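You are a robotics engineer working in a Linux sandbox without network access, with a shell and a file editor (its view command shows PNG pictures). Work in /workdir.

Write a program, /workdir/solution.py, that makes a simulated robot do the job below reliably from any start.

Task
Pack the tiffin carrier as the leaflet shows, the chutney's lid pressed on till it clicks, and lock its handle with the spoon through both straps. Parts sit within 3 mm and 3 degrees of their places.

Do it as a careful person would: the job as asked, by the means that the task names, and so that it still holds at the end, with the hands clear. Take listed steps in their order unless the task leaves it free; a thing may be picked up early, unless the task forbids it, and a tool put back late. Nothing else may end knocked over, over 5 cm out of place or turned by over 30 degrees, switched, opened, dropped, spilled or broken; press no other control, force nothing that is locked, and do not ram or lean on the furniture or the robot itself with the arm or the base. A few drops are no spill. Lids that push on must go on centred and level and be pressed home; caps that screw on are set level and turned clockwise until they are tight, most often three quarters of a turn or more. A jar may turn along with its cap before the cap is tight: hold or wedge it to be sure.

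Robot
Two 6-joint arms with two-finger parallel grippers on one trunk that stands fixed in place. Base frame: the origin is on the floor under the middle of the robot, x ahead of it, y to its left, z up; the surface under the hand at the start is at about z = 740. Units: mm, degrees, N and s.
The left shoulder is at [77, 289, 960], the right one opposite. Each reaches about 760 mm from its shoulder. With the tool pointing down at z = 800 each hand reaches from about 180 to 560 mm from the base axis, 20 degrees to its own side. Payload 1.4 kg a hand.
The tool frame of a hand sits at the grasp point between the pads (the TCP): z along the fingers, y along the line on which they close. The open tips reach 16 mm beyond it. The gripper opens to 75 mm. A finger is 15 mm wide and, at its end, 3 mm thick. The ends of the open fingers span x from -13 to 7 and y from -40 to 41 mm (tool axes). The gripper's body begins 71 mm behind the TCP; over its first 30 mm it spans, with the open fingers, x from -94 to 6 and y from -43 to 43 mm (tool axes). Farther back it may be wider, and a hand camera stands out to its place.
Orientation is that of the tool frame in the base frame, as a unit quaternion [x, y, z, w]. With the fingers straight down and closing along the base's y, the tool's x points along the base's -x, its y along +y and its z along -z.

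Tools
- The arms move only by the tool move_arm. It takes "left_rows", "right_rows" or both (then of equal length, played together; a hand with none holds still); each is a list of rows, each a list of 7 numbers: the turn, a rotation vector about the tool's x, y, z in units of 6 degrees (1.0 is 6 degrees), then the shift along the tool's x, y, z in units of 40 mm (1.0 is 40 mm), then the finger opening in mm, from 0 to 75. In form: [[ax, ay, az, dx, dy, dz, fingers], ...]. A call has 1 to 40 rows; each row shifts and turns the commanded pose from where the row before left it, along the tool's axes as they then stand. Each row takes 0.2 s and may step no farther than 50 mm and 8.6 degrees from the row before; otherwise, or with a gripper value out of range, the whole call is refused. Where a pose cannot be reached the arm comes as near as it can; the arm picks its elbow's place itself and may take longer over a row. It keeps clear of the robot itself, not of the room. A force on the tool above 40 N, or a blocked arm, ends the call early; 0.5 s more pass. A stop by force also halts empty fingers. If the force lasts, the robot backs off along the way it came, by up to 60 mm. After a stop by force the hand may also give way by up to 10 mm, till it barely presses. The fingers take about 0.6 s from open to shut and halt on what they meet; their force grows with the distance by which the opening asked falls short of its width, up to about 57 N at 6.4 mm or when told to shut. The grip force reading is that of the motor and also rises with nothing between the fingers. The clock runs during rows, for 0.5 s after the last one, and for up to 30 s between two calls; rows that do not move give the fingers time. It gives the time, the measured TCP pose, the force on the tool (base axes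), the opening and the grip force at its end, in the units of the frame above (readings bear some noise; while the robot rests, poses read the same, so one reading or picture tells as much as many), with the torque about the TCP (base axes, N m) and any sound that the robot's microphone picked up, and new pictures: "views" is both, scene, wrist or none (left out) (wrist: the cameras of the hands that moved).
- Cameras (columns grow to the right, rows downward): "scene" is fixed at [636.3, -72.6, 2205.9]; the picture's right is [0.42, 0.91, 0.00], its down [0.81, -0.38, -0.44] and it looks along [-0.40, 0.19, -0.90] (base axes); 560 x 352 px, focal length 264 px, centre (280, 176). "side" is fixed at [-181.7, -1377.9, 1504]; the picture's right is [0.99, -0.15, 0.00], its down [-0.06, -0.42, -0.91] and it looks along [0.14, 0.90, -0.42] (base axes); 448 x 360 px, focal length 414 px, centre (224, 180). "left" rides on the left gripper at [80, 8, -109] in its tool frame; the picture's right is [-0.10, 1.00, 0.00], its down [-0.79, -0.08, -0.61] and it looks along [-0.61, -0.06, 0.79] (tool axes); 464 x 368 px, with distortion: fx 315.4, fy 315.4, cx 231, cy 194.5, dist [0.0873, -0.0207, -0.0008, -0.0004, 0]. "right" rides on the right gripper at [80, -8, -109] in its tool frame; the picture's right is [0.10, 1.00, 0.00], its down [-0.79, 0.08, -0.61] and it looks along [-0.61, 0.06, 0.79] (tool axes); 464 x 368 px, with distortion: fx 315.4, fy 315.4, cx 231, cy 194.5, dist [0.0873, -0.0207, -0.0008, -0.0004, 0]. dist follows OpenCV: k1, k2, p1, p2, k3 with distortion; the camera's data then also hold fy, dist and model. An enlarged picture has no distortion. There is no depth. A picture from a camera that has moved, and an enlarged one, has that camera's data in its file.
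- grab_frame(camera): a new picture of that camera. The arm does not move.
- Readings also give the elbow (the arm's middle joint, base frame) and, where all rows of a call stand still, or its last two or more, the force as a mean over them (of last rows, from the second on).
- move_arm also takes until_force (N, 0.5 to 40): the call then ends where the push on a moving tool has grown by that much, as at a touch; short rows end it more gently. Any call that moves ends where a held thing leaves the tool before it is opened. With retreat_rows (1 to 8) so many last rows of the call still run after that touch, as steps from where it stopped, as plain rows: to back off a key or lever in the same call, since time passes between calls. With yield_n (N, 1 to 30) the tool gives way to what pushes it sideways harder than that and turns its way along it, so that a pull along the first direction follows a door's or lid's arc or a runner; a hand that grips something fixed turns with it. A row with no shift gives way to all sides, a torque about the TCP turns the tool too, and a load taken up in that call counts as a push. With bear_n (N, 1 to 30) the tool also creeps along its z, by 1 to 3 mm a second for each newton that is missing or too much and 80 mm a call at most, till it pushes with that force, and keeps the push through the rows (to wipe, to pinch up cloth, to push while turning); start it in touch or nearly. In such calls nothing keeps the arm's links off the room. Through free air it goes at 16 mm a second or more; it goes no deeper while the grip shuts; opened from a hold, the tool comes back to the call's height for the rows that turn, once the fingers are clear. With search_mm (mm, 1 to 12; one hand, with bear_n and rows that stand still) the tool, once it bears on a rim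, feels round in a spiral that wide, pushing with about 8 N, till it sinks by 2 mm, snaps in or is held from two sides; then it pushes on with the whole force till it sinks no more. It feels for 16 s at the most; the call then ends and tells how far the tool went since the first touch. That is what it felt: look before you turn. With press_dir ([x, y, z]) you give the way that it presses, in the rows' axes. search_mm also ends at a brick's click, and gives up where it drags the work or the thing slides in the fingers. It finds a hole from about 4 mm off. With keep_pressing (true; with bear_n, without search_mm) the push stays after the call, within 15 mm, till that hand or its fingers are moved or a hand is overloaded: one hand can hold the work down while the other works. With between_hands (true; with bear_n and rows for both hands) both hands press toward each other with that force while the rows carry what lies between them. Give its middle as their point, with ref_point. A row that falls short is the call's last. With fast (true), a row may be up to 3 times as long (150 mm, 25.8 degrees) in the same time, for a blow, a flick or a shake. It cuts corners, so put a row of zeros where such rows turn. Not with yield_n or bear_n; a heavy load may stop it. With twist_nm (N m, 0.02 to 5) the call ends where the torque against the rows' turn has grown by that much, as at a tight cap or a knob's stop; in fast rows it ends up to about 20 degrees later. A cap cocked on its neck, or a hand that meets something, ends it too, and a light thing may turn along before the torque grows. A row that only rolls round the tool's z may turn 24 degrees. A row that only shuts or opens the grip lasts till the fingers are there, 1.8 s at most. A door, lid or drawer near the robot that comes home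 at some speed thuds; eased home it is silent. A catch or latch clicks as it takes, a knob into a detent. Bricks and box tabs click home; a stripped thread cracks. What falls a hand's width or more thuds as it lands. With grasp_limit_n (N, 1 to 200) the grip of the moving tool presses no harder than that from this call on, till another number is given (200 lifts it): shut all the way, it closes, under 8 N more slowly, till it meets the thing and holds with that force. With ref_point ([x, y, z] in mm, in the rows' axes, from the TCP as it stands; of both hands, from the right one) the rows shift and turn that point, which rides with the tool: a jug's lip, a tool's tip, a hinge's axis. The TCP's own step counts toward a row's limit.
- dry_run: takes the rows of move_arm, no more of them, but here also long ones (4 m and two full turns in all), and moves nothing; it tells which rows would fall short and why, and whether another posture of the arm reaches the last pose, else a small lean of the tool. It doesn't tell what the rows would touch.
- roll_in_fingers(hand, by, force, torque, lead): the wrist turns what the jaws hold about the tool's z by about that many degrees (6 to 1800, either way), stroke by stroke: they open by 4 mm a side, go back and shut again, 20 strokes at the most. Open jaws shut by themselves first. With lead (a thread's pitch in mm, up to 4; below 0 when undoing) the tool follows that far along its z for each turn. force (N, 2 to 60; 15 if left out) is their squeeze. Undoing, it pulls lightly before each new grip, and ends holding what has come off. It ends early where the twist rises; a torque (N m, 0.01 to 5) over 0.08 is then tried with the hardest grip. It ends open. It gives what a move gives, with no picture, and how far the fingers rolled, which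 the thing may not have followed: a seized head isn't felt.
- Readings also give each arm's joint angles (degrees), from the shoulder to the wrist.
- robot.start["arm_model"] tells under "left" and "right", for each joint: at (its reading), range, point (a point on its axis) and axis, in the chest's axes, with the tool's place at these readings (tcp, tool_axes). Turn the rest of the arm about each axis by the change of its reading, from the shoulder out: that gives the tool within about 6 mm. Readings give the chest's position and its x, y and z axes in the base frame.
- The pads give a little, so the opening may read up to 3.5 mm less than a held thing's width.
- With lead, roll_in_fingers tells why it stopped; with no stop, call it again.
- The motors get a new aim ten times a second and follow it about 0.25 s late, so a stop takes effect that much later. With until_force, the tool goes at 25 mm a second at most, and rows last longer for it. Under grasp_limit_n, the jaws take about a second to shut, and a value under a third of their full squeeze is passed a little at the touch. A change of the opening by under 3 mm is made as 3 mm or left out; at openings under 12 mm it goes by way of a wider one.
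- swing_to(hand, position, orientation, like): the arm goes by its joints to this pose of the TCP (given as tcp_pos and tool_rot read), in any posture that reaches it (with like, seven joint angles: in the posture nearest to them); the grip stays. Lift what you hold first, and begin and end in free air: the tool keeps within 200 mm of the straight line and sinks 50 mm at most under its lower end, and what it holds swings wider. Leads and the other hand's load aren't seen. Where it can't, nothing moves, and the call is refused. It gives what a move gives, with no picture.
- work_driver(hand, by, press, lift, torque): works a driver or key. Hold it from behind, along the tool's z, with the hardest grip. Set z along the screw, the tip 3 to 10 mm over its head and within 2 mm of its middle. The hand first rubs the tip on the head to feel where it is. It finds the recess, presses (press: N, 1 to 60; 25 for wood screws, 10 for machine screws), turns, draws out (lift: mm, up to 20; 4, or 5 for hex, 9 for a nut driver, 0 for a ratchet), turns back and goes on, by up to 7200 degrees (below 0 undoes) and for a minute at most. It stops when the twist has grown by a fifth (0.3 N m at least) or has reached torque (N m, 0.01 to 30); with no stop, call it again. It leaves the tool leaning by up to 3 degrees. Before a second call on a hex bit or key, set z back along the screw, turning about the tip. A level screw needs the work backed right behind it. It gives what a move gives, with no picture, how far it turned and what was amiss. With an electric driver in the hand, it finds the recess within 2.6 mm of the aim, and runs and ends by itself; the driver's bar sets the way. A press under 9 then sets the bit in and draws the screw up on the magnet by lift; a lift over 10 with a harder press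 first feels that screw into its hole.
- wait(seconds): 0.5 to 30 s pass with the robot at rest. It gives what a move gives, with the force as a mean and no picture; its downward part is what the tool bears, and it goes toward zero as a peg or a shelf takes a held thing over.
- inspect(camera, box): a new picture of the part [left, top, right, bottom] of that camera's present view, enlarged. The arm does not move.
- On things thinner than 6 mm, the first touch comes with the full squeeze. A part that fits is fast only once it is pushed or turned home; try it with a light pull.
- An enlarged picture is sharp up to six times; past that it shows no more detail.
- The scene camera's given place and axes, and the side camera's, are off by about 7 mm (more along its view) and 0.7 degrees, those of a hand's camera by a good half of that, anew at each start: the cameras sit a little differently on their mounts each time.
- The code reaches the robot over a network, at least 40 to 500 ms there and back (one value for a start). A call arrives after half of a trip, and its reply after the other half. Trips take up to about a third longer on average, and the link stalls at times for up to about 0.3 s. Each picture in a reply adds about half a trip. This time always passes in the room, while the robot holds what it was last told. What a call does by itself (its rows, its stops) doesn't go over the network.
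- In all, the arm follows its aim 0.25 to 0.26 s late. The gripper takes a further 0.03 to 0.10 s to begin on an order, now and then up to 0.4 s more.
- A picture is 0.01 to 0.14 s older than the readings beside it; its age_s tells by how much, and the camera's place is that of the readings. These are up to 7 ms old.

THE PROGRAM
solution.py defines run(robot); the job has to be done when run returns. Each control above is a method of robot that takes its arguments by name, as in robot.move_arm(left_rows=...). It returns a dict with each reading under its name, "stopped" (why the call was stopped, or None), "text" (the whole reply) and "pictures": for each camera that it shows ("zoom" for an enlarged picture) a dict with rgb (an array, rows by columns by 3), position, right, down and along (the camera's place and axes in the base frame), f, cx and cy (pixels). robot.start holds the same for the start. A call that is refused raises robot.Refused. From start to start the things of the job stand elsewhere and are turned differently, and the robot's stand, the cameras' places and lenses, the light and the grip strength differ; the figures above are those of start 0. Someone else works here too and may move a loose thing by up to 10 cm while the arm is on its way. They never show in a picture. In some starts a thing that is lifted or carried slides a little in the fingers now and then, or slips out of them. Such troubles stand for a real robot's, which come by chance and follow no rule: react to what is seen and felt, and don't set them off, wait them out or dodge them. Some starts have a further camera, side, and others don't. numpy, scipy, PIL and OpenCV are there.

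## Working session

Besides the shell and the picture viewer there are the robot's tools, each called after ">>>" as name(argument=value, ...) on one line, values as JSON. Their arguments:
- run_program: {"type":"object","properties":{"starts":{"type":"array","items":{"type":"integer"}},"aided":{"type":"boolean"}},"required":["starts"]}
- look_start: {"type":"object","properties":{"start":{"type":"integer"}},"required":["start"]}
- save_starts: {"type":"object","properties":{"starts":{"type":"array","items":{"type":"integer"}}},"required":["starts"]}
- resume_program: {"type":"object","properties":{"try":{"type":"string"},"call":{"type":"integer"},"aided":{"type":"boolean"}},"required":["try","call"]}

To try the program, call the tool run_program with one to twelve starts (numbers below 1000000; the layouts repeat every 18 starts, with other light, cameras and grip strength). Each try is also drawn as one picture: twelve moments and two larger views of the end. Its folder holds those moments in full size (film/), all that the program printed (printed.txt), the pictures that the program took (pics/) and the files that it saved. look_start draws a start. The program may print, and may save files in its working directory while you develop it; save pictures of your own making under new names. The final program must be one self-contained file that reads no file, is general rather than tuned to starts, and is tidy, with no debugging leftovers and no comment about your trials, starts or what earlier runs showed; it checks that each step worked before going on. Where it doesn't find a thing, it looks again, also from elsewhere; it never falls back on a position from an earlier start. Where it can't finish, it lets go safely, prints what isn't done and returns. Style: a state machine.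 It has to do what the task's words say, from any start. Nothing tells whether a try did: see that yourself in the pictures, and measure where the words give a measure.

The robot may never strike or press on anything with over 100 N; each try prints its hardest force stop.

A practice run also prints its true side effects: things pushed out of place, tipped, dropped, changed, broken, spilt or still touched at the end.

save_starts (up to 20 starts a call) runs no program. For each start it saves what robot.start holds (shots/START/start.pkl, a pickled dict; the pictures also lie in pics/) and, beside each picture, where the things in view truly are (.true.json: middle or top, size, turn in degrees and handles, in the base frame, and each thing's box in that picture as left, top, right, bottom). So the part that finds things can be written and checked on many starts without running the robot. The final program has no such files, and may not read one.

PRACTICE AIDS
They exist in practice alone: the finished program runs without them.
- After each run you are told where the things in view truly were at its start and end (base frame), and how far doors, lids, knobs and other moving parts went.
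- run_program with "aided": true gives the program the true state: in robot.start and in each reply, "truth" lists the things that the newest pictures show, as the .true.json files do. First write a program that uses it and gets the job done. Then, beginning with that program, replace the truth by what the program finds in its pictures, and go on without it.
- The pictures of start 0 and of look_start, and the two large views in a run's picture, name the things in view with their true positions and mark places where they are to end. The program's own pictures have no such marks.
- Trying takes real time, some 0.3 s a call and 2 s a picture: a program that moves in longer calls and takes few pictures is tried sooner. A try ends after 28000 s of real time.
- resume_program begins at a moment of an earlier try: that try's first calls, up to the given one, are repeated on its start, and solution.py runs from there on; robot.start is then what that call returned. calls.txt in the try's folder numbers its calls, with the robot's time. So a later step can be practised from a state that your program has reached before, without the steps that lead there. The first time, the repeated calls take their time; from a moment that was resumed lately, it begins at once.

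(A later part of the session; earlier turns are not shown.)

```bash
cd /workdir; cat src/k_packer.py | head -330
```

```text
# ----------------------------------------------------------------------------------------------
# The job
# ----------------------------------------------------------------------------------------------

class Step(NamedTuple):
    """A part's place on the last part of some shape, with x along the spoon toward its bowl."""
    shape: Shape
    base: Shape
    offset: tuple


LEAFLET = [
    Step(TIN, FRAME, (0, 0, 3)),
    *(Step(PADDU, TIN, (x, y, 5)) for y in (-22.6, 22.6) for x in (-22.9, 22.9)),
    Step(TIN, TIN, (0, 0, 42)),
    *(Step(IDLI, TIN, (x, y, 5)) for x, y in ((-25.7, -14.8), (25.7, -14.8), (0, 29.7))),
    Step(TIN, TIN, (0, 0, 42)),
    Step(CUP, TIN, (0, 18, 5)),
    *(Step(LADDU, TIN, (x, -24, 5)) for x in (-24, 24)),
    Step(CAP, CUP, (0, 0, 19.5)),
    Step(LID, TIN, (0, 0, 42)),
    Step(HANDLE, FRAME, (0, 0, 146)),
    Step(SPOON, FRAME, (0, 0, 150)),
]
CUP_STEP, CAP_STEP = ([step.shape for step in LEAFLET].index(shape) for shape in (CUP, CAP))
KIT = {FRAME: 1, TIN: 3, LID: 1, HANDLE: 1, REST: 1, SPOON: 1, CUP: 1, CAP: 1, PADDU: 4, LADDU: 2, IDLI: 3}
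MOST_SETBACKS = 8     # at one step
MOST_PLACINGS = 5     # of a part that lies only a little off its place
MOST_MISS = 2.4       # by which a part is left off its place where the hand has hardly room
HOVER = 8.0           # height over its place at which a part is lined up
SPOON_TIP = np.array([-90, 0, 1.5])


class Packer:
    """The state machine. Each state is a method that returns the next one."""

    def __init__(self, robot):
        self.robot, self.arms = robot, [Arm(robot, side) for side in ("left", "right")]
        self.room = Room(self.arms)
        self.planner = Planner(self.room)
        self.packed, self.misses, self.missing, self.survey_views = {}, {}, [], []
        self.number, self.move, self.direct, self.goal, self.way = 0, None, True, None, None
        self.setbacks, self.placings, self.relays = Counter(), Counter(), Counter()
        self.clicked, self.unchecked, self.stirred = False, None, False

    # The carrier

    def base(self, number):
        """The part on which another one lies, or a stand-in where that part belongs."""
        below = [n for n in range(number) if LEAFLET[n].shape is LEAFLET[number].base]
        if not below:
            return self.room.frame
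        return self.packed.get(below[-1]) or Thing(LEAFLET[number].base, self.place(below[-1]))

    def place(self, number, share=0.65):
        """A part's place; some share of the way from where its base to where the frame would have it."""
        frame, base = self.room.frame.pose, self.base(number)
        middle = base.pose[:3, 3] + (frame - base.pose)[:3, 3] * [share, share, 0]
        if base.shape is CUP:
            middle = (self.place(CUP_STEP, share) if self.clicked else base.pose)[:3, 3]
        return pose(frame[:3, :3], middle) @ shift(*LEAFLET[number].offset)

    def target(self):
        return self.place(self.number)

    def miss(self, number, part):
        """How far a part is off its place, on its base or in the frame. One that nests has to be all the way down."""
        on_base, in_frame = ((part.pose - self.place(number, share))[:3, 3] for share in (0, 1))
        aside, height = max(length(on_base[:2]) - 0.4, length(in_frame[:2])), abs(on_base[2])
        off = max(0.9 * aside, 1.45 * height) if part.shape in (TIN, LID) else np.hypot(aside, max(height - 1.5, 0))
        return max(off, tilt_of(part.pose))

    def slides(self, shape):
        """Whether nothing guides a part into its place. The lid, once pressed on, moves with its cup."""
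        return shape in CONTENTS and (shape is not CAP or self.clicked)

    def parts(self):
        return [self.room.frame, *self.packed.values()]

    def top(self):
        """The uppermost of frame, tins and lid."""
        return max((part for part in self.parts() if part.shape in (FRAME, TIN, LID)), key=lambda part: part.pose[2, 3])

    def contents(self):
        """The parts in the uppermost tin, by their steps' numbers."""
        level = self.top().pose[2, 3]
        return {n: part for n, part in self.packed.items() if part.shape in CONTENTS and part.pose[2, 3] > level}

    def loose(self, shape):
        return [thing for thing in self.room.things if thing.shape is shape and thing not in self.parts()]

    def carrier_shift(self, view, turned_by):
        """How far from where it is thought to be a view shows the carrier."""
        part = self.top() if LEAFLET[self.number].shape in CONTENTS or view.arm.held else self.room.frame
        seen = Thing(part.shape, part.pose)
        try:
            refit(self.room, seen, [view], [2.5, 2.5, 1, 0, 0, turned_by * (part.shape is FRAME)], original=part)
        except Lost:
            raise Lost(self.room.frame) from None
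        return shift(*(seen.pose - part.pose)[:3, 3])

    def align(self, views, turned_by):
        """Corrects where views were taken from, so that they agree about the carrier."""
        for view in views:
            back = inverse(self.carrier_shift(view, turned_by))
            view.pose, view.hand = back @ view.pose, back @ view.hand

    def measure_carrier(self, views):
        """Takes the carrier to stand where the first view shows it."""
        change = self.carrier_shift(views[0], turned_by=1.5)
        self.room.shift_carrier(change)
        self.align(views[1:], turned_by=1.5)
        if len(views) > 1 or length(change[:2, 3]) > 5:
            refit(self.room, self.room.frame, views, [0.7, 0.7, 0, 0, 0, 1.5])

    def landmarks(self):
        """The points of the carrier that matter for the present step."""
        shape, top = LEAFLET[self.number].shape, self.top()
        rim = transform(top.pose, 60 * around(24) + top.shape.rings[-1][3] * EZ)
        straps = transform(self.room.frame.pose, grid([-63.5, 63.5], [-11, 11], np.linspace(150, FRAME.top, 6)))
        return np.vstack([rim, straps]) if shape not in CONTENTS else rim

    # States

    def run(self):
        state = self.survey
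        while state:
            state = self.step(state)

    def step(self, state):
        try:
            return state()
        except (Setback, self.robot.Refused) as setback:
            print("Setback:", setback)
            self.setbacks[self.number] += 1
            self.stirred = True
            if isinstance(setback, Lost):
                self.forget(setback.thing)
            if state in (self.fetch, self.nudge, self.push):
                self.planner.failed.append(self.move.to_thing[-1])
            if state in (self.lower, self.thread) or state == self.bring and not self.direct:
                self.planner.failed.append(self.way[-1])
            return self.recover if self.setbacks[self.number] < 2 * MOST_SETBACKS else self.give_up

    def survey(self):
        """Calibrates the arms and finds everything on the table."""
        room, views = self.room, self.survey_views
        views += room.tour(with_leaflet=True)
        calibration = Calibration(self.arms, views)
        calibration.solve()
        for arm in self.arms:
            arm.table_colour = table_colour([view for view in views if view.arm is arm])
        things, leaflet = [], find_leaflet(calibration.points, room.rng)
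        for shape, count in KIT.items():
            known, near = [leaflet, *things], things[0].pose[:3, 3] if things and shape is not TIN else None
            things += find(shape, views, known, likely_poses(shape, views, known), count, near)
            if not things:
                raise Setback("the frame is not to be seen")
        level = levelling(things)
        for arm in self.arms:
            arm.levelling = level
        room.fixtures[1] = leaflet
        room.add([Thing(t.shape, upright(transform(level, t.pose[:3, 3]), heading_of(t.pose[:3, 0]))) for t in things])
        room.frame, room.floor, room.bare = room.things[0], TABLE_Z, bare_spots(views, room.things)
        self.missing = [(shape, None) for shape, count in KIT.items() if shape is not REST
                        for _ in range(count - sum(thing.shape is shape for thing in things))]
        views.clear()
        return self.orient

    def orient(self):
        """Settles from which of its two like sides the carrier is to take the spoon."""
        def ease_of(at):
            place, spoon = at @ shift(*LEAFLET[-1].offset), Thing(SPOON, at)
            back = self.room.way_off(SPOON, place)
            merits = [self.planner.placings(arm, [spoon], GRIPS[SPOON], place, back)[0].max() for arm in self.arms]
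            return max(merits) - 1.5 * at[1, 0]

        self.room.frame.pose = max(turned(FRAME, self.room.frame.pose, 180), key=ease_of)
        return self.choose

    def choose(self):
        """Turns to the first step that is not done; of like food, the nearest place comes first,
        unless some lies almost in another."""
        def turn_of(number):
            misses = [self.miss(number, thing) for thing in self.loose(LEAFLET[number].shape)]
            return min([25, *misses]), self.place(number)[0, 3]

        waiting = [n for n in range(len(LEAFLET)) if n not in self.packed]
        if self.stirred and self.contents() and not (self.missing or self.unchecked):
            self.number, self.unchecked = max(self.contents().items())
        if self.missing or self.unchecked:
            return self.search if self.missing else self.check
        self.room.park()
        if CAP_STEP in self.packed and not self.clicked:
            return self.press
        if not waiting:
            return self.report
        alike = itertools.takewhile(lambda n: LEAFLET[n].shape is LEAFLET[waiting[0]].shape, waiting)
        self.number = min(alike, key=turn_of)
        return self.plan if self.placings[self.number] <= 2 * MOST_PLACINGS else self.give_up

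    def plan(self):
        """Plans the step's move. A part that is nearly in its place is nudged, where that is likely to help."""
        shape, place = LEAFLET[self.number].shape, self.target()
        loose = self.loose(shape)
        steepest = max(loose, key=lambda thing: tilt_of(thing.pose))
        self.move = tilt_of(steepest.pose) > 60 and self.planner.toppling(steepest)
        if self.move:
            return self.push
        nearest = min(loose, key=lambda thing: length((thing.pose - place)[:3, 3]))
        miss = self.misses[self.number] = self.miss(self.number, nearest)
        again, close = self.room.on_carrier(nearest.pose), miss < 9 or shape is CAP and self.clicked
        sliding = again and self.slides(shape)
        nudging = sliding and self.planner.nudging(nearest)
        good_enough = sliding and miss < min(MOST_MISS, 1.5 - (nudging.merit if nudging else NO_WAY) / 10)
        self.move, self.direct = None, True
        if not (good_enough or close and nudging):
            things, relays = ([nearest], np.inf) if again else (loose, self.relays[self.number])
            self.move, self.direct = self.planner.plan(things, place, relays)
        if self.move:
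            self.way = self.move.to_place
            self.goal = place if self.direct else self.way[-1] @ inverse(self.move.grasp)
            return self.fetch
        if not good_enough:
            cramped = not nudging or nudging.merit < TIGHT and self.placings[self.number] != 3
            self.move = shape.soft and cramped and self.planner.dragging(nearest, place) or nudging
        if self.move:
            return self.nudge if self.move is nudging else self.push
        if not close:
            raise Lost(nearest)
        self.packed[self.number] = nearest
        return self.choose

    def fetch(self):
        """Picks the thing up and looks how it lies in the hand. Food that comes out of a tin waits on the table
        until the rest in there has been checked."""
        room, arm, unpacking = self.room, self.move.arm, self.room.on_carrier(self.move.thing.pose)
        self.stirred |= unpacking
        seize(room, self.move)
        if not unpacking:
            arm.glide(shift(z=15) @ arm.pose, step=5)
        leave(arm)
        look_in_hand(room, arm, scales=(0.5, 1, 3))
        if self.direct and unpacking and arm.held.shape.soft:
            return self.put_aside
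        return self.sight if self.direct else self.bring

    def nudge(self):
        """Shifts a part toward its place, as far as the hand has room, without taking it out of its tin."""
        arm, thing = self.move.arm, self.move.thing
        x, y, _ = (self.target() - thing.pose)[:3, 3]
        self.placings[self.number] += 1
        seize(self.room, self.move)
        point, count = arm.grasp[:3, 3], int(np.hypot(x, y) / 5) + 1
        steps = np.linspace([x / count, y / count, 2], [x, y, 2], count)
        goals = pose(at=thing.pose[:3, 3] + steps - transform(arm.pose, point)) @ arm.pose
        gaps = self.room.clearance(goals, arm.grip.release)
        goal = goals[np.logical_and.accumulate(gaps >= min(gaps[0] - 0.5, 0))][-1]
        if count > 1:
            arm.creep(goal, 10, 1, point)
        arm.settle(goal, 0.5, point, loose=EZ)
        return self.release

    def push(self):
        """Moves a thing with the shut fingertips: over, if it stands on its side, or else toward its place."""
        arm, thing, move = self.move.arm, self.move.thing, self.move
        self.placings[self.number] += 1
        start = approach(self.room, move)
        end = start @ inverse(move.to_thing[-1]) @ move.to_place[-1]
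        arm.creep(end, 10, 0.7, FINGER[0, 0] * EZ, tries=5)
        arm.way_back.append(end @ inverse(start) @ arm.way_back[-1])
        leave(arm)
        arm.fingers(75)
        self.stirred |= self.room.on_carrier(thing.pose)
        if self.miss(self.number, thing) < 9:
            thing.pose, self.unchecked = shift(*(end - start)[:3, 3] / 2) @ thing.pose, thing
        else:
            self.forget(thing)
        return self.choose

    def sight(self):
        """Measures the carrier with the hand that is about to put something on it."""
        room, arm, points = self.room, self.move.arm, self.landmarks()
        room.park()
        if arm.held.shape is SPOON:
            view, = room.views_of(points, FROM_ABOVE)
            room.park()
        else:
            room.travel(arm, room.sighting(arm, self.target() @ inverse(self.goal) @ self.way[0], points))
            view = arm.look_at(points)
        self.measure_carrier([view])
        if arm.held.shape is CAP and not self.clicked:
            refit(room, self.base(self.number), [view], [1.5, 1.5, 0.3, 0, 0, 0])
        change, self.goal = self.target() @ inverse(self.goal), self.target()
        moved = length(twist_between(self.way[-1], change @ self.way[-1])) > 6
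        self.way = self.planner.onward(arm, self.goal) if moved else [change @ tool for tool in self.way]
        return self.bring if self.way else self.put_aside

    def put_aside(self):
        """Finds a bare spot for the held thing."""
        arm, self.direct = self.move.arm, False
        for self.goal in self.planner.relay_spots(self.room.loads(), arm):
            self.way = self.planner.onward(arm, self.goal)
            if self.way:
                return self.bring
        raise Setback("there is no spot for the %s" % arm.held.shape.name)

    def bring(self):
        """Brings the held thing to where its straight way into its place begins."""
        room, arm = self.room, self.move.arm
        enter(room, arm, self.way[:-1])
        threading = self.direct and arm.held.shape is SPOON
        if threading:
            self.watch()
        else:
            look_in_hand(room, arm, scales=(0.3, 1, 3))
        needed = room.letting_go(arm.held.shape, self.goal, hand_for(arm, self.goal, self.way[-1]))
        if length(twist_between(self.way[-1], needed)) > 6:
            raise Setback("the %s has slid in the fingers" % arm.held.shape.name)
        return self.thread if threading else self.lower

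    def watch(self):
        """Measures with the other hand's camera how the held thing lies to the carrier."""
        room, (thing,) = self.room, self.room.loads()
        points = np.vstack([self.landmarks(), thinned(thing.skin, 24)])
        if thing.shape is SPOON:
            points = transform(thing.pose, grid(np.r_[-120:-60:10, -60:101:40], [-8, 8], [4, 14]))
        views = room.views_of(points, FROM_ABOVE, FROM_ABOVE if thing.shape in CONTENTS else FROM_BESIDE)
        self.measure_load(views, np.repeat([1.5, 0 if thing.shape.soft else 1.5], 3))
        room.park()
```

```bash
cd /workdir; cat src/k_packer.py | tail -n +331
```

```text
    def measure_load(self, views, spread):
        self.align(views, turned_by=0.3 if self.move.thing.shape is SPOON else 1)
        refit_load(self.room, self.move.arm, views, spread)

    def lower(self):
        """Lowers the held thing to its place, lining it up just above. Food goes as far down as there
        is room for the fingers."""
        room, arm = self.room, self.move.arm
        shape, point = arm.held.shape, arm.grasp[:3, 3]

        def hand_at(height):
            return shift(z=height) @ hand_for(arm, self.target() if self.direct else self.goal, self.way[-1])

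        rise, fall = (self.way[-2:] - hand_at(0))[:, 2, 3]
        hover, into_tin = HOVER + 6 * (shape is CAP), self.direct and shape in CONTENTS
        if into_tin and shape.soft:
            heights = np.linspace(2, fall, 9)
            gaps = room.clearance(np.array([hand_at(height) for height in heights]), arm.grip.release)
            hover = heights[np.minimum(gaps, 2.5).argmax()]
        arm.way_back[-1] = hand_at(rise)
        own_eye = (self.way[-1] @ arm.mount)[:3, 3]
        watched = not into_tin or self.placings[self.number] or grazing(own_eye, self.way[-1][:3, 3])
        if self.direct and watched:
            self.watch()
        self.placings[self.number] += self.direct
        arm.glide(hand_at(rise - 6))
        arm.settle(hand_at(rise - 6), 0.8, point, loose=EZ)
        if not arm.creep(hand_at(hover), 20, 1.1, point):
            self.direct = self.direct and not shape.soft
            raise Setback("the %s is held up" % shape.name)
        if into_tin and not watched:
            self.measure_carrier([arm.look_at(self.landmarks())])
        arm.settle(hand_at(hover), 0.5, point, tries=10, loose=EZ)
        if not (into_tin and shape.soft):
            arm.creep(hand_at(0 if shape.soft or shape is CAP else -0.5), 20, 1, point, tries=1)
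        return self.release

    def release(self):
        """Opens the fingers and draws them straight up, away from what they held."""
        arm, (thing,) = self.move.arm, self.room.loads()
        level = (self.target() if self.direct else self.goal)[2, 3]
        x, y, _ = transform(thing.pose, thing.shape.middle * EZ)
        thing.pose = upright([x, y, level], heading_of(thing.pose[:3, 0]))
        self.room.things.append(thing)
        arm.held, self.unchecked = None, thing if self.direct else None
        self.relays[self.number] += not self.direct
        rise = 40 if thing.shape is SPOON else (arm.way_back[-1] - arm.pose)[2, 3]
        arm.way_back[0 if thing.shape is SPOON else -1:] = [shift(z=rise) @ arm.pose]
        arm.fingers(arm.grip.release)
        leave(arm)
        arm.fingers(75)
        if thing.shape is SPOON and not self.direct:
            self.forget(thing)
        return self.choose

    def thread(self):
        """Pushes the spoon through the straps' holes. It keeps sagging in the fingers, so the other
        hand watches its tip all the way into each hole."""
        room, arm = self.room, self.move.arm

        def advance(tip_x, height=3.0):
            goal = self.target() @ shift(tip_x - SPOON_TIP[0], 0, height) @ inverse(arm.grasp)
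            return arm.creep(goal, 20, 1.0, transform(arm.grasp, SPOON_TIP))

        def line_up(tip_x, points, aligned):
            for _ in range(6):
                advance(tip_x)
                view = room.look(aligned.arm, points)
                view.pose, view.hand = aligned.pose, aligned.hand
                refit_load(room, arm, [view], [0.3, 0.3, 0.3, 0.1, 0.6, 0.1], scales=[1])
                tip = transform(inverse(self.target()) @ arm.pose @ arm.grasp, SPOON_TIP)
                if np.all(np.abs(tip - [tip_x, 0, SPOON_TIP[2] + 3]) < [2.5, 2, 1.2]):
                    break

        self.placings[self.number] += 1
        for face, stops in ((64.8, (16, 4)), (-62.2, (10, 4))):
            points = transform(self.target(), grid(face + np.arange(-10, 31, 8), [-13, 0, 13], [7]))
            for _ in range(4):
                advance(face + stops[0])
                views = room.views_of(points, FROM_ABOVE, FROM_BESIDE)
                self.measure_load(views, [1, 0.5, 0.5, 0.5, 1.2, 0.5])
                for stop in stops:
                    line_up(face + stop, points, views[-1])
                if advance(face - 6):
                    break
            else:
                raise Setback("the spoon is held up")
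            room.park()
        advance(SPOON_TIP[0], 1.5)
        arm.settle(shift(z=1) @ self.target() @ inverse(arm.grasp), 0.7, tries=6)
        return self.release

    def press(self):
        """Presses on the middle of the chutney's lid, harder and harder, until it clicks."""
        room, cap = self.room, self.packed[CAP_STEP]
        way, arm = self.planner.pressing(cap)
        if not way:
            raise Setback("no hand can press on the chutney's lid")
        planned = cap.pose
        arm.fingers(0, 10)
        enter(room, arm, way[:-1])
        refit(room, cap, [arm.look_at(cap.skin)], [1.5, 1.5, 1, 0, 0, 0])
        touch = cap.pose @ inverse(planned) @ way[-1]
        point = transform(inverse(touch) @ cap.pose, CAP.top * EZ)
        arm.creep(shift(z=6) @ touch, 30, 0.8, point, tries=8)
        arm.glide(touch, step=3)
        rest, self.unchecked = arm.q, self.packed.pop(CAP_STEP)
        for force in range(4, 38, 3):
            arm.bear(rest, point, -force * EZ)
            self.clicked = any(sound in arm.reply["text"] for sound in ("click", "snap"))
            if self.clicked:
                break
        arm.bear(rest, point, 0 * EZ)
        leave(arm)
        arm.fingers(75)
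        if not self.clicked:
            raise Setback("the chutney's lid has not clicked")
        return self.check

    def check(self):
        """Looks where the thing has come to lie, and whether those beside it still are in their places."""
        room, thing = self.room, self.unchecked
        parts = self.contents() if thing.shape in CONTENTS else {}
        parts[self.number] = thing
        covered = any(t.shape is CAP and room.on_carrier(t.pose) for t in room.things) and parts.pop(CUP_STEP, None)
        tops = [thinned(t.skin[t.shape.skin[:, 2] > 0.7 * t.shape.top], 12) for t in parts.values()]
        views = room.views_of(np.vstack([self.landmarks(), *tops]), FROM_ABOVE, FROM_ABOVE)
        self.measure_carrier(views)
        for part in reversed(parts.values()):
            rise, tilt = (1, 0) if part.shape.soft else (1.5, 1.5)
            seen = refit(room, part, views, [2, 2, rise, tilt, tilt, 0 if part.shape in ROUND else 1.5])
            if part is thing and not seen:
                raise Setback("the %s is hidden" % thing.shape.name)
        if covered and CAP_STEP in parts:
            under = parts[CAP_STEP].pose @ inverse(shift(*LEAFLET[CAP_STEP].offset))
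            if self.clicked or tilt_of(under) < 4 and (under - covered.pose)[2, 3] < 4:
                covered.pose = upright([*under[:2, 3], covered.pose[2, 3]])
        self.packed[self.number], self.unchecked, self.stirred = thing, None, False
        for number, part in parts.items():
            placings, fresh = self.placings[number], part is thing and self.slides(part.shape)
            allowed = 6 if placings >= MOST_PLACINGS else 1.8 + 0.1 * placings if fresh else MOST_MISS
            self.misses[number] = self.miss(number, part)
            if self.misses[number] > allowed:
                del self.packed[number]
        return self.choose

    def forget(self, thing):
        """Notes that a thing has to be looked for. If it was packed, what was to follow it has to wait."""
        if thing in self.room.things:
            self.missing += [(thing.shape, thing.pose[:3, 3])] * (thing.shape is not REST)
            if thing is not self.room.frame:
                self.room.things.remove(thing)
                self.direct = self.direct and thing not in self.parts()
                self.packed = {number: part for number, part in self.packed.items() if part is not thing}
                self.unchecked = None if thing is self.unchecked else self.unchecked

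    def recover(self):
        """Backs the hands out, sees what they still hold, and takes the job up again."""
        for arm in self.arms:
            if arm.held:
                arm.fingers(arm.opening, arm.grip.force)
                if not arm.grip.holds(arm):
                    self.missing.append((arm.held.shape, transform(arm.pose, arm.grasp[:3, 3])))
                    arm.fingers(arm.grip.release)
                    arm.held = None
            leave(arm)
            if not arm.held and arm.opening < 75:
                arm.fingers(75)
        count = self.setbacks[self.number]
        if self.room.loads():
            if self.missing:
                return self.search
            with suppress(Setback):
                self.room.park()
            self.goal, going_on = self.target(), self.direct and count % 3 and count < MOST_SETBACKS
            self.way = going_on and self.planner.onward(self.move.arm, self.goal)
            return self.sight if self.way else self.put_aside
        if count >= MOST_SETBACKS:
            return self.give_up
        return self.survey if not self.room.frame else self.choose if count % 3 else self.review

    def review(self):
        """Looks over the whole table for loose things that are no longer where they were."""
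        room = self.room
        with room.keeping_above(TIN.top):
            views = room.tour(with_leaflet=False)
        for thing in [thing for thing in room.things if not room.on_carrier(thing.pose)]:
            try:
                refit(room, thing, best_views(views, thing, 6), [2, 2, 1, 0, 0, 0 if thing.shape in ROUND else 1.5])
            except Lost:
                self.forget(thing)
        return self.choose

    def look_around(self, spot, level, radius, shape):
        """Views of the surroundings of a spot, from well above whatever may stand there, and their area."""
        with self.room.keeping_above(max(shape.top, TIN.top)):
            views = self.room.views_of(np.r_[spot[:2], level + shape.top / 2] + radius * around(16), *[FROM_ABOVE] * 3)
        return views, spot[:2] + np.array([[-1], [1]]) * (radius + shape.radius + 40)

    def search(self):
        """Looks for a thing around where it last was, then in the carrier, then all over the table."""
        room, (shape, last) = self.room, self.missing[-1]
        if shape is FRAME:
            return self.search_carrier
        known, top, wanted = [room.fixtures[1], *room.things], self.top(), shape is LEAFLET[self.number].shape

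        def near(spot):
            views, area = self.look_around(spot, TABLE_Z, 110, shape)
            guesses = likely_poses(shape, views, known, area, lost=True)
            guesses = [guess for guess in guesses if not room.on_carrier(guess[1])]
            return find(shape, views, known, guesses, near=None if shape is TIN else room.frame.middle, lost=True)

        def in_carrier():
            level = top.pose[2, 3] + 5 if shape in CONTENTS else self.target()[2, 3]
            views, area = self.look_around(top.middle, level, 55, shape)
            guesses = [(0.25, self.target())] * wanted
            guesses += likely_poses(shape, views, known, area, [level + rise for rise in (0, 10, 20, 30)])
            return find(shape, views, known, [guess for guess in guesses if room.on_carrier(guess[1])], lost=True)

        found = last is not None and (near(last) or in_carrier())
        if not found:
            with room.keeping_above(TIN.top):
                views = room.tour(with_leaflet=False)
            for _, guess in likely_poses(shape, views, known, lost=True)[:6]:
                found = found or near(transform(guess, shape.middle))
        if not found:
            raise Setback("the %s is not to be seen" % shape.name)
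        room.add(found)
        self.missing.pop()
        if wanted and self.miss(self.number, found[0]) < 6:
            self.unchecked = found[0]
        unmoved = last is not None and length(found[0].pose[:3, 3] - last) < 8 and not room.on_carrier(found[0].pose)
        return self.recover if room.loads() else self.review if unmoved and self.setbacks[self.number] else self.choose

    def search_carrier(self):
        room, top, old = self.room, self.top(), self.room.frame.pose
        views, area = self.look_around(room.frame.middle, TABLE_Z, 130, FRAME)
        others = [thing for thing in room.things if not room.on_carrier(thing.pose)]
        new = find_carrier((top.pose - old)[2, 3] + top.shape.rings[-1][3], views, others, area)
        if new is None:
            raise Setback("the carrier is not to be seen")
        room.shift_carrier(max(turned(FRAME, new, 180), key=lambda at: at[:3, 0] @ old[:3, 0]) @ inverse(old))
        self.missing.pop()
        return self.recover if room.loads() else self.choose

    def give_up(self):
        """Sets down what a hand still holds, right below where it is."""
        for arm in self.arms:
            if arm.held:
                raised, height = arm.pose, self.room.loads()[0].skin[:, 2].min() - TABLE_Z
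                with suppress(Setback, self.robot.Refused):
                    arm.creep(shift(z=-height) @ raised, 10, 3, tries=0)
                with suppress(Setback, self.robot.Refused):
                    arm.fingers(arm.grip.approach)
                    arm.glide(raised)
                arm.held = None
        return self.report

    def report(self):
        undone = [step.shape.name + (" off its place" if number in self.packed else " not packed")
                  for number, step in enumerate(LEAFLET) if number not in self.packed or self.misses[number] > 3]
        undone += ["chutney lid not pressed on"] * (not self.clicked)
        print("Not done: " + ", ".join(undone) if undone else "The carrier is packed and locked.")


def run(robot):
    Packer(robot).run()
```

```bash
cd /workdir; cat src/i_plan.py src/j_hands.py
```

```text
# ----------------------------------------------------------------------------------------------
# Planning how a thing is taken up and put down
# ----------------------------------------------------------------------------------------------

class Grip:
    """The ways in which a shape can be held: the hand's poses on it, each with a cost.

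    The point of the thing lies between the pads at one of some spots, the deeper the better: x and z in the
    hand's axes. The openings are those on the way in, while holding and on the way out. slack is how far
    the thing may lie off its pose in the hand's axes. The fingers stay above the floor."""

    def __init__(self, point, spots, width, openings, slack, force=200,
                 headings=(0,), rolls=(0,), roll_cost=1.0, floor=0.5):
        self.approach, self.hold, self.release = openings
        self.point, self.width, self.force, self.slack = point, width, force, slack
        *angles, rank = grid(headings, np.arange(-25, 46, 5), rolls, range(len(spots))).T
        x, z = np.transpose(spots)[:, rank.astype(int)]
        grasps = pose(hand_rotation(*angles), point) @ pose(at=-np.c_[x, 0 * x, z])
        costs = ((angles[1] - 10) / 45) ** 2 + roll_cost * (angles[2] / 20) ** 2 + 0.6 * (z - z.min())
        free = transform(grasps, finger_corners(self.approach).reshape(-1, 3))[..., 2].min(1) > floor
        self.grasps, self.costs = grasps[free], costs[free]

    def holds(self, arm):
        return 0.7 * self.hold + 0.3 * self.width < arm.width < self.width + 2.5

    def close(self, arm):
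        arm.fingers(self.hold, self.force)


class SoftGrip(Grip):
    """Food is held as deep as the floor lets it, so that it may slide a little."""

    def __init__(self, shape, deepest, openings, force, most_force, rolls, roll_cost):
        spots = [((z - 16) / 3.3, z) for z in np.linspace(deepest, 11, 9)]
        super().__init__(shape.middle, spots, 2 * shape.radius, openings, AS_BALL, force,
                         rolls=rolls, roll_cost=roll_cost, floor=-0.4)
        kept = np.unique(self.grasps[:, :3, :3], axis=0, return_index=True)[1]
        self.grasps, self.costs, self.most_force = self.grasps[kept], self.costs[kept], most_force

    def close(self, arm):
        """The fingers may pass a low force limit as they meet the food. They then let go before it keeps a dent."""
        clear = min(arm.opening, self.width + 3.5)
        for _ in range(5):
            arm.fingers(clear)
            super().close(arm)
            if not self.holds(arm) or arm.squeeze < self.most_force and arm.width > self.width - 6.5:
                break


BY_WALL, ACROSS, AS_BALL = (1.2, 0.3, 1.2, 0.5, 1, 0), (1, 0.2, 1, 0.5, 1.5, 0), (1.2, 0, 1.2, 0, 0, 0)
GRIPS = {
    TIN: Grip((0, 58.6, 39), [(-3.6, 7)], 2.8, (24, 0, 13), BY_WALL, headings=(0, 180)),
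    LID: Grip((0, 58.6, 13.5), [(-1.6, 12)], 2.8, (24, 0, 13), BY_WALL, headings=(0, 180)),
    PADDU: SoftGrip(PADDU, 6.5, (51, 0, 42), 1, 5, np.arange(-15, 16, 5), roll_cost=1),
    IDLI: SoftGrip(IDLI, 7.5, (56, 0, 48), 2, 7, np.arange(-8, 9, 4), roll_cost=6),
    LADDU: SoftGrip(LADDU, 7, (46, 0, 37), 2, 7, np.arange(-10, 11, 5), roll_cost=16),
    CUP: Grip((0, 0, 20), [(-3.2, 8)], 44, (58, 34, 51), ACROSS, force=15),
    CAP: Grip((0, 0, 8), [(-0.2, 12.5)], 48, (62, 38, 55), ACROSS, force=12),
    HANDLE: Grip((0, 0, 38), [(-4, 6)], 18, (40, 8, 32), (1, 0.3, 1, 1.5, 1, 0.4),
                 rolls=np.arange(-60, 61, 10), roll_cost=0.15),
    SPOON: Grip((100.5, 0, 2), [(-2.5, 9), (-2, 11)], 28, (44, 18, 38), (1, 0.3, 1, 2, 2, 2),
                headings=(0, 180), rolls=(-4, 0, 4), roll_cost=25, floor=-12),
}
# A spoon that lies too far off to be taken by its bowl is first brought nearer by its shaft.
RELAY_GRIPS = {**GRIPS, SPOON: Grip((28, 0, 1.5), [(-2, 12)], 8, (20, 0, 18), (1, 0.3, 1, 6, 2, 1), force=15,
                                    headings=(0, 180), rolls=np.arange(-40, 41, 4), roll_cost=0.5, floor=-13)}
SPOON_RESTS = 3.5  # height of the shaft of a spoon that lies on the table
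SPOON_FALLS = 5.5  # how much higher it is let go
NO_WAY = -99.0
TIGHT = -10.0      # merit of a pose in which the hand has hardly any room
DRAG_SLACK = 3.0   # how far the fingertips go before food follows them
MOST_BRUSH = 1.8   # how far a finger may push a loose thing aside, where there is no better way


class Move(NamedTuple):
    """A thing's way to a place. The hand's poses lead from free air to the thing and to the place."""
    arm: Arm
    thing: Thing
    grip: Grip
    opening: float
    grasp: np.ndarray
    to_thing: list
    to_place: list
    merit: float


def turned(shape, at, step):
    """The poses in which a shape would look the same."""
    yaws = np.arange(0, 360, step if shape in ROUND else 360 if shape is SPOON else 180)
    return at @ upright(np.zeros(3), yaws)


class Planner:
    """Chooses arm, grasp and heading so that the hand is within reach and clear at both ends."""

    def __init__(self, room):
        self.room, self.failed = room, []

    def merits(self, arm, tools, opening, back, without):
        """How good poses of the hand are, from 0 downward: clear, within reach, and not shutting the other arm in."""
        flat, merits = tools.reshape(-1, 4, 4), np.full(tools.shape[:-2], NO_WAY)
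        q = arm.joints_for(np.array([flat, shift(*back) @ flat]), rounds=2)
        margins = arm.margin(q).min(0)
        tips = transform(flat, finger_corners(opening)[:, 0].reshape(-1, 3))[..., 2].min(1)
        index = np.flatnonzero((margins > 0.5) & (tips > TABLE_Z - 2.5))
        if len(index):
            bulk = hand_points(opening)
            lowest = transform(flat[index], bulk[bulk[:, 2] < -30])[..., 2].min(1) - TABLE_Z
            gaps = np.min([self.room.clearance(flat[index], opening, without), lowest - 10,
                           self.room.elbow_room(arm, q[0, index], opening) - 15], axis=0)
            crowding = np.maximum(0, 230 - length((flat[index, :3, 3] + back - arm.twin.chain.points[0])[:, :2]))
            scraping = np.maximum(0, TABLE_Z - tips[index])
            costs = 12 * np.exp(-gaps / 2.5) + 3 * np.exp(-margins[index] / 2) + crowding / 8 + 0.8 * scraping
            possible = (gaps > -MOST_BRUSH) & self.room.off_walls(flat[index], opening, without)
            merits.flat[index] = np.where(possible, -costs, NO_WAY)
        for failed in self.failed:
            merits -= 4 * np.exp(-np.sum(((tools - failed) / [0.7, 0.7, 0.7, 25]) ** 2, (-2, -1)))
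        return merits

    def way_out(self, arm, tool, opening, first, without, held=None):
        """Poses that lead from free air to a pose of the hand, ending with a first step backward."""
        raised = shift(*first) @ tool
        needed = min(4.5, self.room.clearance(tool[None], opening, without)[0] - 0.7)
        if self.room.clearance(pose(at=np.outer(np.linspace(0, 1, 13), first)) @ tool, opening, without).min() < needed:
            return None
        homeward = unit((arm.chain.points[0] - tool[:3, 3]) * [1, 1, 0])
        for way in (EZ, -tool[:3, 2], unit(EZ + 0.5 * homeward), unit(EZ + tool[:3, 0]), unit(EZ + 2 * homeward)):
            tools = pose(at=np.outer(np.arange(0, 180, 6), way)) @ raised
            gaps = self.room.clearance(tools, opening, without, held, 20)
            q = arm.joints_for(tools)
            passable = (gaps > needed) & (arm.margin(q) > 0) & (self.room.elbow_room(arm, q, opening, held) > 12)
            gaps = np.minimum(gaps, self.room.clearance(tools, 75, without, most=20))
            free = np.flatnonzero(np.logical_and.accumulate(passable) & (gaps > 16))
            if len(free):
                return [tools[free[0]]] * bool(free[0]) + [raised, tool]
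        return None

    def way_to(self, arm, tools, costs, opening, back, without=None):
        """The merit of the best of some poses of the hand, and the way there, if any."""
        merits = self.merits(arm, tools, opening, back, without) - costs
        held = arm.held and Thing(arm.held.shape, arm.grasp)
        for i in np.argsort(-merits, axis=None)[:30]:
            tool = tools.reshape(-1, 4, 4)[i]
            way = merits.flat[i] > NO_WAY and self.way_out(arm, tool, opening, back, without, held)
            if way:
                return merits.flat[i], way
        return NO_WAY, None

    def onward(self, arm, place):
        """A way to a place for the thing in a hand, held as it is."""
        shape = arm.held.shape
        tools = self.room.letting_go(shape, place, turned(shape, place, 5) @ inverse(arm.grasp))
        return self.way_to(arm, tools, 0, arm.grip.release, self.room.way_off(shape, place))[1]

    def way_for_either(self, tools, costs, opening, back, thing):
        """The merit and the way of the better arm for one of some poses on a thing, and that arm."""
        options = [(*self.way_to(arm, tools, costs, opening, back, thing), arm) for arm in self.room.arms]
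        return max(options, key=lambda option: option[0])

    def pressing(self, thing, aside=0, most_pitch=30, rolls=(0,)):
        """A way, if any, and an arm that bring a corner of the shut fingertips onto a thing's top."""
        angles = grid(np.arange(0, 360, 10), np.arange(-20, most_pitch + 1, 5), rolls)
        corners = np.outer(np.sign(angles[:, 1]), 5 * EX) + FINGER[0, 0] * EZ
        tools = pose(hand_rotation(*angles.T), transform(thing.pose, thing.shape.top * EZ) + aside) @ pose(at=-corners)
        return self.way_for_either(tools, length(angles[:, 1:] / 20) ** 2, 0, 30 * EZ, thing)[1:]

    def dragging(self, thing, place):
        """A move, if any, in which the shut fingertips rest lightly on the back of food and draw it toward a place."""
        wanted = (place - thing.pose)[:3, 3] * [1, 1, 0]
        travel = unit(wanted) * min(length(wanted) + DRAG_SLACK, 25)
        way, arm = self.pressing(thing, -thing.shape.radius / 2 * unit(travel) - 4 * EZ, 55, range(-30, 31, 10))
        if not way:
            return None
        tools = pose(at=np.linspace(0, travel, 12)) @ way[-1]
        clear = tools[np.logical_and.accumulate(self.room.clearance(tools, 0, thing) > 0)]
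        return Move(arm, thing, None, 0, None, way, clear, 0) if len(clear) > 2 else None

    def nudging(self, thing):
        """A move, if any, that takes hold of a thing in a tin; with the pads' corners where room is short."""
        grip, spots = GRIPS[thing.shape], grid((-4, 0, 3.5), [0], (12, 14.5))[:, None, None]
        tools = turned(thing.shape, thing.pose, 10) @ pose(grip.grasps[:, None, :3, :3], grip.point) @ pose(at=-spots)
        slant = 1 - unit(transform(tools, self.room.arms[0].mount[:3, 3]) - tools[..., :3, 3])[..., 2]
        costs = grip.costs[:, None] + np.abs(spots - 11 * EZ) @ [0.5, 0, 0.6] + 4 * slant
        merit, way, arm = self.way_for_either(tools, costs, grip.release, LIFT, thing)
        return way and Move(arm, thing, grip, grip.release, inverse(thing.pose) @ way[-1], way, way, merit)

    def toppling(self, thing):
        """A move, if any, of the shut fingertips past the top of food on its rim, toward a free side, or past
        the upper edge of a fallen handle's plate."""
        middle, sides, reach = thing.middle, (-30, 0, 30, 150, 180, 210), 10
        if thing.shape is HANDLE:
            middle, sides, reach = thing.pose[:3, 3], [180], 48
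        *angles, aslant, behind = grid(range(0, 360, 15), range(-20, 41, 10), (-10, 0, 10), sides, (16, 21)).T
        pushes = turn(EZ, aslant) @ unit(thing.pose[:3, 2] * [1, 1, 0])
        others = [other for other in self.room.things if other is not thing]
        cramped = 18 - gap_to(others, middle + np.multiply.outer([12, 25], pushes), 18).min(0)
        top = np.r_[middle[:2], thing.skin[:, 2].max() - 7]
        tools, ends = (pose(hand_rotation(*angles), spots) @ shift(z=-FINGER[0, 0])
                       for spots in (top - behind[:, None] * pushes, top + reach * pushes))
        costs = length(np.transpose(angles[1:]) / 20) + cramped - NO_WAY * (self.room.clearance(ends, 0, thing) < 2)
        merit, way, arm = self.way_for_either(tools, costs, 0, LIFT, None)
        return way and Move(arm, thing, None, 0, None, way, ends[np.all(tools == way[-1], (1, 2))], merit)

    def placings(self, arm, things, grip, place, back):
        """Merits and poses of the hand with one of the things at a place, by grasp and heading."""
        shape, gone = things[0].shape, things[0] if len(things) == 1 else None
        tools = self.room.letting_go(shape, place, turned(shape, place, 5) @ grip.grasps[:, None])
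        return self.merits(arm, tools, grip.release, back, gone) - grip.costs[:, None], tools

    def takings(self, arm, thing, grip, at, wanted, opening):
        """Merits and poses of the hand on a thing that stands somewhere, for the wanted grasps."""
        tools = turned(thing.shape, at, 10) @ grip.grasps[:, None]
        merits = np.full(tools.shape[:2], NO_WAY)
        merits[wanted] = self.merits(arm, tools[wanted], opening, 60 * EZ, thing)
        return merits, tools

    def move(self, arm, thing, grip, placings, back, snug):
        """The best way for an arm to bring a thing to its place, if any. Snug fingers open no wider than they must."""
        (placing, at_place), opening = placings, grip.release if snug else grip.approach
        taking, at_thing = self.takings(arm, thing, grip, thing.pose, placing.max(1) > NO_WAY, opening + 4 * (not snug))
        for _ in range(40):
            totals = taking.max(1) + placing.max(1)
            i = totals.argmax()
            if totals[i] <= NO_WAY:
                break
            j, k = taking[i].argmax(), placing[i].argmax()
            backward = 65 * unit(EZ - 2 * at_thing[i, j, :3, 2])
            if self.room.on_carrier(thing.pose):
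                backward = self.room.way_off(thing.shape, thing.pose)
            held = Thing(thing.shape, inverse(grip.grasps[i]))
            to_thing = self.way_out(arm, at_thing[i, j], opening, backward, thing, held if snug else None)
            to_place = self.way_out(arm, at_place[i, k], grip.release, back, thing, held)
            if to_thing and to_place:
                return Move(arm, thing, grip, opening, grip.grasps[i], to_thing, to_place, totals[i] - 3 * snug)
            (placing if to_thing else taking)[i, k if to_thing else j] = NO_WAY
        return None

    def best_move(self, things, grip, placings, back):
        moves, roomy = [], max(merits.max() for merits, _ in placings.values()) - 5
        for snug in (True,) if self.room.on_carrier(things[0].pose) else (False, True):
            moves += filter(None, [self.move(arm, thing, grip, placings[arm], back, snug)
                                   for arm in placings for thing in things])
            if any(move.merit > roomy for move in moves):
                break
        return max(moves, key=lambda move: move.merit, default=None)

    def plan(self, things, place, relays):
        """A move of one of the things to the place or, where that is much better, to a bare spot
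        from which a hand can take it there. Also tells which of the two it is."""
        grip, back = GRIPS[things[0].shape], self.room.way_off(things[0].shape, place)
        placings = {arm: self.placings(arm, things, grip, place, back) for arm in self.room.arms}
        direct = self.best_move(things, grip, placings, back)
        to_beat, most_relays, arms = (direct.merit + 2, 2, 1) if direct else (NO_WAY, 5, 2)
        for second in sorted(placings, key=lambda arm: -placings[arm][0].max())[:arms]:
            onward = placings[second][0].max(1)
            relay = relays < most_relays and onward.max() > to_beat and self.relay(things, second, onward, to_beat)
            if relay:
                return relay, False
        return direct, True

    def relay(self, things, second, onward, to_beat):
        """The best move, if any, to a bare spot from which a second arm goes on with grasps of some merits."""
        shape, best = things[0].shape, None
        grip, relay_grip = GRIPS[shape], RELAY_GRIPS[shape]
        for spot in self.relay_spots(things, second):
            resting = shift(z=-SPOON_FALLS * (shape is SPOON)) @ spot
            taking = self.takings(second, things[0], grip, resting, onward > onward.max() - 2, grip.approach + 4)[0]
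            rest = (taking.max(1) + onward).max()
            if rest > to_beat:
                at_spot = {arm: self.placings(arm, things, relay_grip, spot, LIFT) for arm in self.room.arms}
                move = self.best_move(things, relay_grip, at_spot, LIFT)
                if move and move.merit + rest > to_beat:
                    best, to_beat = move, move.merit + rest + 1
        return best

    def relay_spots(self, things, second):
        """Bare spots that lie well for the arm nearest to the things and for a second arm."""
        shape, (spots, flat) = things[0].shape, self.room.bare
        first = min(self.room.arms, key=lambda arm: min(length(t.middle - arm.chain.points[0]) for t in things))
        others = [thing for thing in self.room.things if [thing] != things]
        free = np.minimum(flat + 12, gap_to(others, spots + 8 * EZ, 200))
        room = free - (shape.radius if shape in ROUND else 30)
        reaches = [length((spots - arm.chain.points[0])[:, :2]) for arm in (first, second)]
        costs = np.abs(reaches[0] - 400) ** 2 + 1.5 * np.abs(reaches[1] - 360) ** 2 - 200 * np.minimum(room, 60)
        costs += 0.03 * length(spots - self.room.frame.middle) ** 2
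        for failed in self.failed:
            costs += 20000 * (length(spots - failed[:3, 3]) < 70)
        costs[(room < 18) | (edge_risk(spots) > 2) | (spots[:, 1] > self.room.left_edge)] = np.inf
        for _ in range(10):
            if np.isfinite(costs.min()):
                spot = spots[costs.argmin()]
                costs[length(spots - spot) < 55] = np.inf
                for yaw in [0] if shape in ROUND else range(0, 360 if shape is SPOON else 180, 30):
                    at = upright(spot + (SPOON_RESTS + SPOON_FALLS) * (shape is SPOON) * EZ, yaw)
                    footprint = transform(at, thinned(shape.skin, 60))[:, None, :2]
                    if (free - length(footprint - spots[:, :2])).max(1).min() > 16:
                        yield at


# ----------------------------------------------------------------------------------------------
# Taking things up and putting them down, by the sight of the hand that does it
# ----------------------------------------------------------------------------------------------

class Lost(Setback):
    """A thing is not where it was."""

    def __init__(self, thing):
        super().__init__("the %s is not where it was" % thing.shape.name)
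        self.thing = thing


def grazing(eye, point):
    """Whether an eye is too low over a point to tell how far away it is."""
    return unit(eye - point)[2] < 0.56


def refit(room, thing, views, spread, axes=None, original=None, scales=(1, 3)):
    """Measures a thing's pose anew, close to where it is thought to be and then in a wider range. False if it
    is hidden. Food may lie askew, but only its middle counts."""
    shape, fits = thing.shape, []
    others = [other for other in room.things + room.loads() if other not in (thing, original)]
    for scale in scales:
        askew = np.repeat([0, 8 * (shape.soft and scale > 1)], 3)
        fits.append(Fit(shape, thing.pose, views, scale * np.array(spread) + askew, others, axes))
        if fits[0].seen < 0.11:
            return False
        if fits[-1].support > 0.85:
            break
    fit = fits[np.argmax([fit.support * (fit.seen >= 0.11) - 0.05 * scale for fit, scale in zip(fits, scales)])]
    if fit.support < 0.55:
        raise Lost(thing)
    fitted = shift(*transform(fit.pose, shape.middle) - thing.middle) @ thing.pose if shape.soft else fit.pose
    eye = views[0].pose[:3, 3]
    unsure = unit(eye - thing.middle) * (len(views) == 1 and not spread[3] and grazing(eye, thing.middle))
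    thing.pose = shift(*unsure * (unsure @ (thing.pose - fitted)[:3, 3])) @ fitted
    return True


def enter(room, arm, way):
    """Brings the hand through free air to the first of some poses and then along the others."""
    room.travel(arm, arm.joints_for(way[0]))
    arm.way_back = way[:1]
    for tool in way[1:]:
        arm.glide(tool)
        arm.way_back.append(tool)


def leave(arm):
    """Takes the hand back into free air by the way it came."""
    if arm.way_back:
        arm.creep(arm.way_back.pop(), 30, 2.5, tries=1)
    while arm.way_back:
        arm.glide(arm.way_back.pop(), step=10)


def look_again(room, arm, thing):
    """Measures a thing with the hand that is about to touch it. In a tin it may be partly hidden, so the tin's
    rim is measured first."""
    spread = np.array([2.5, 2.5, 0.7, 0, 0, 0 if thing.shape in ROUND else 1.5])
    tins = [tin for tin in room.things if tin.shape is TIN and room.on_carrier(tin.pose)]
    if tins and thing.shape in CONTENTS and room.on_carrier(thing.pose):
        tin = max(tins, key=lambda tin: tin.pose[2, 3])
        seen, view = Thing(TIN, tin.pose), arm.look_at(transform(tin.pose, TIN.radius * around(24) + TIN.top * EZ))
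        with suppress(Lost):
            if refit(room, seen, [view], [2.5, 2.5, 1, 0, 0, 0], original=tin):
                room.shift_carrier(shift(*(seen.pose - tin.pose)[:3, 3]))
                spread *= 0.4
    refit(room, thing, [arm.look_at(thing.skin)], spread)


def approach(room, move):
    """Brings a hand to a thing, looking at it twice on the way. Tells the pose that the hand is to have there."""
    arm, thing, (*way, tool) = move.arm, move.thing, move.to_thing
    arm.fingers(move.opening)
    enter(room, arm, way)
    planned, back = thing.pose, unit((way[-1] - tool)[:3, 3])
    for distance in (30, 0):
        look_again(room, arm, thing)
        change = thing.pose @ inverse(planned)
        if length((change @ tool - tool)[:3, 3]) > (12 if room.on_carrier(planned) else 7):
            raise Setback("the %s has moved" % thing.shape.name)
        arm.way_back[-1], goal = change @ way[-1], change @ tool
        if not arm.creep(shift(*distance * back) @ goal, 16 + distance, 1.0, tries=4):
            raise Lost(thing)
    arm.settle(goal, 1.1, tries=5)
    return goal


def seize(room, move):
    arm, thing, grip = move.arm, move.thing, move.grip
    goal = approach(room, move)
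    grip.close(arm)
    if not grip.holds(arm):
        arm.fingers(move.opening)
        raise Lost(thing)
    arm.held, arm.grip = thing, grip
    arm.grasp = shift(*(inverse(arm.pose) @ goal)[:3, 3] * [1, 0, 1]) @ inverse(move.grasp)
    room.things.remove(thing)


def refit_load(room, arm, views, spread, scales=(1, 3)):
    """Measures how the held thing lies between the pads, along which it may slide and turn."""
    shape = arm.held.shape
    squeezed = [[middle, (radii[0], arm.width / 2 + 0.4, radii[2])] for middle, radii in shape.balls]
    thing = Thing(Shape(shape.name, balls=squeezed, soft=True) if shape.soft else shape, arm.pose @ arm.grasp)
    refit(room, thing, views, spread, arm.pose, arm.held, scales)
    arm.grasp = inverse(arm.pose) @ thing.pose


def look_in_hand(room, arm, scales):
    view = arm.look_at(transform(arm.pose @ arm.grasp, arm.held.shape.skin))
    refit_load(room, arm, [view], arm.grip.slack, scales)


def hand_for(arm, place, planned):
    """The hand's pose that puts the held thing at a place, turned as planned as far as it may be."""
    shape, as_planned = arm.held.shape, planned @ arm.grasp
    if shape.soft:
        return shift(*transform(place, shape.middle) - transform(as_planned, shape.middle)) @ planned
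    alike = turned_like(place, as_planned)
    if shape not in ROUND:
        alike = place @ upright(np.zeros(3), 180.0 * (place[:3, 0] @ as_planned[:3, 0] < 0))
    return alike @ inverse(arm.grasp)
```

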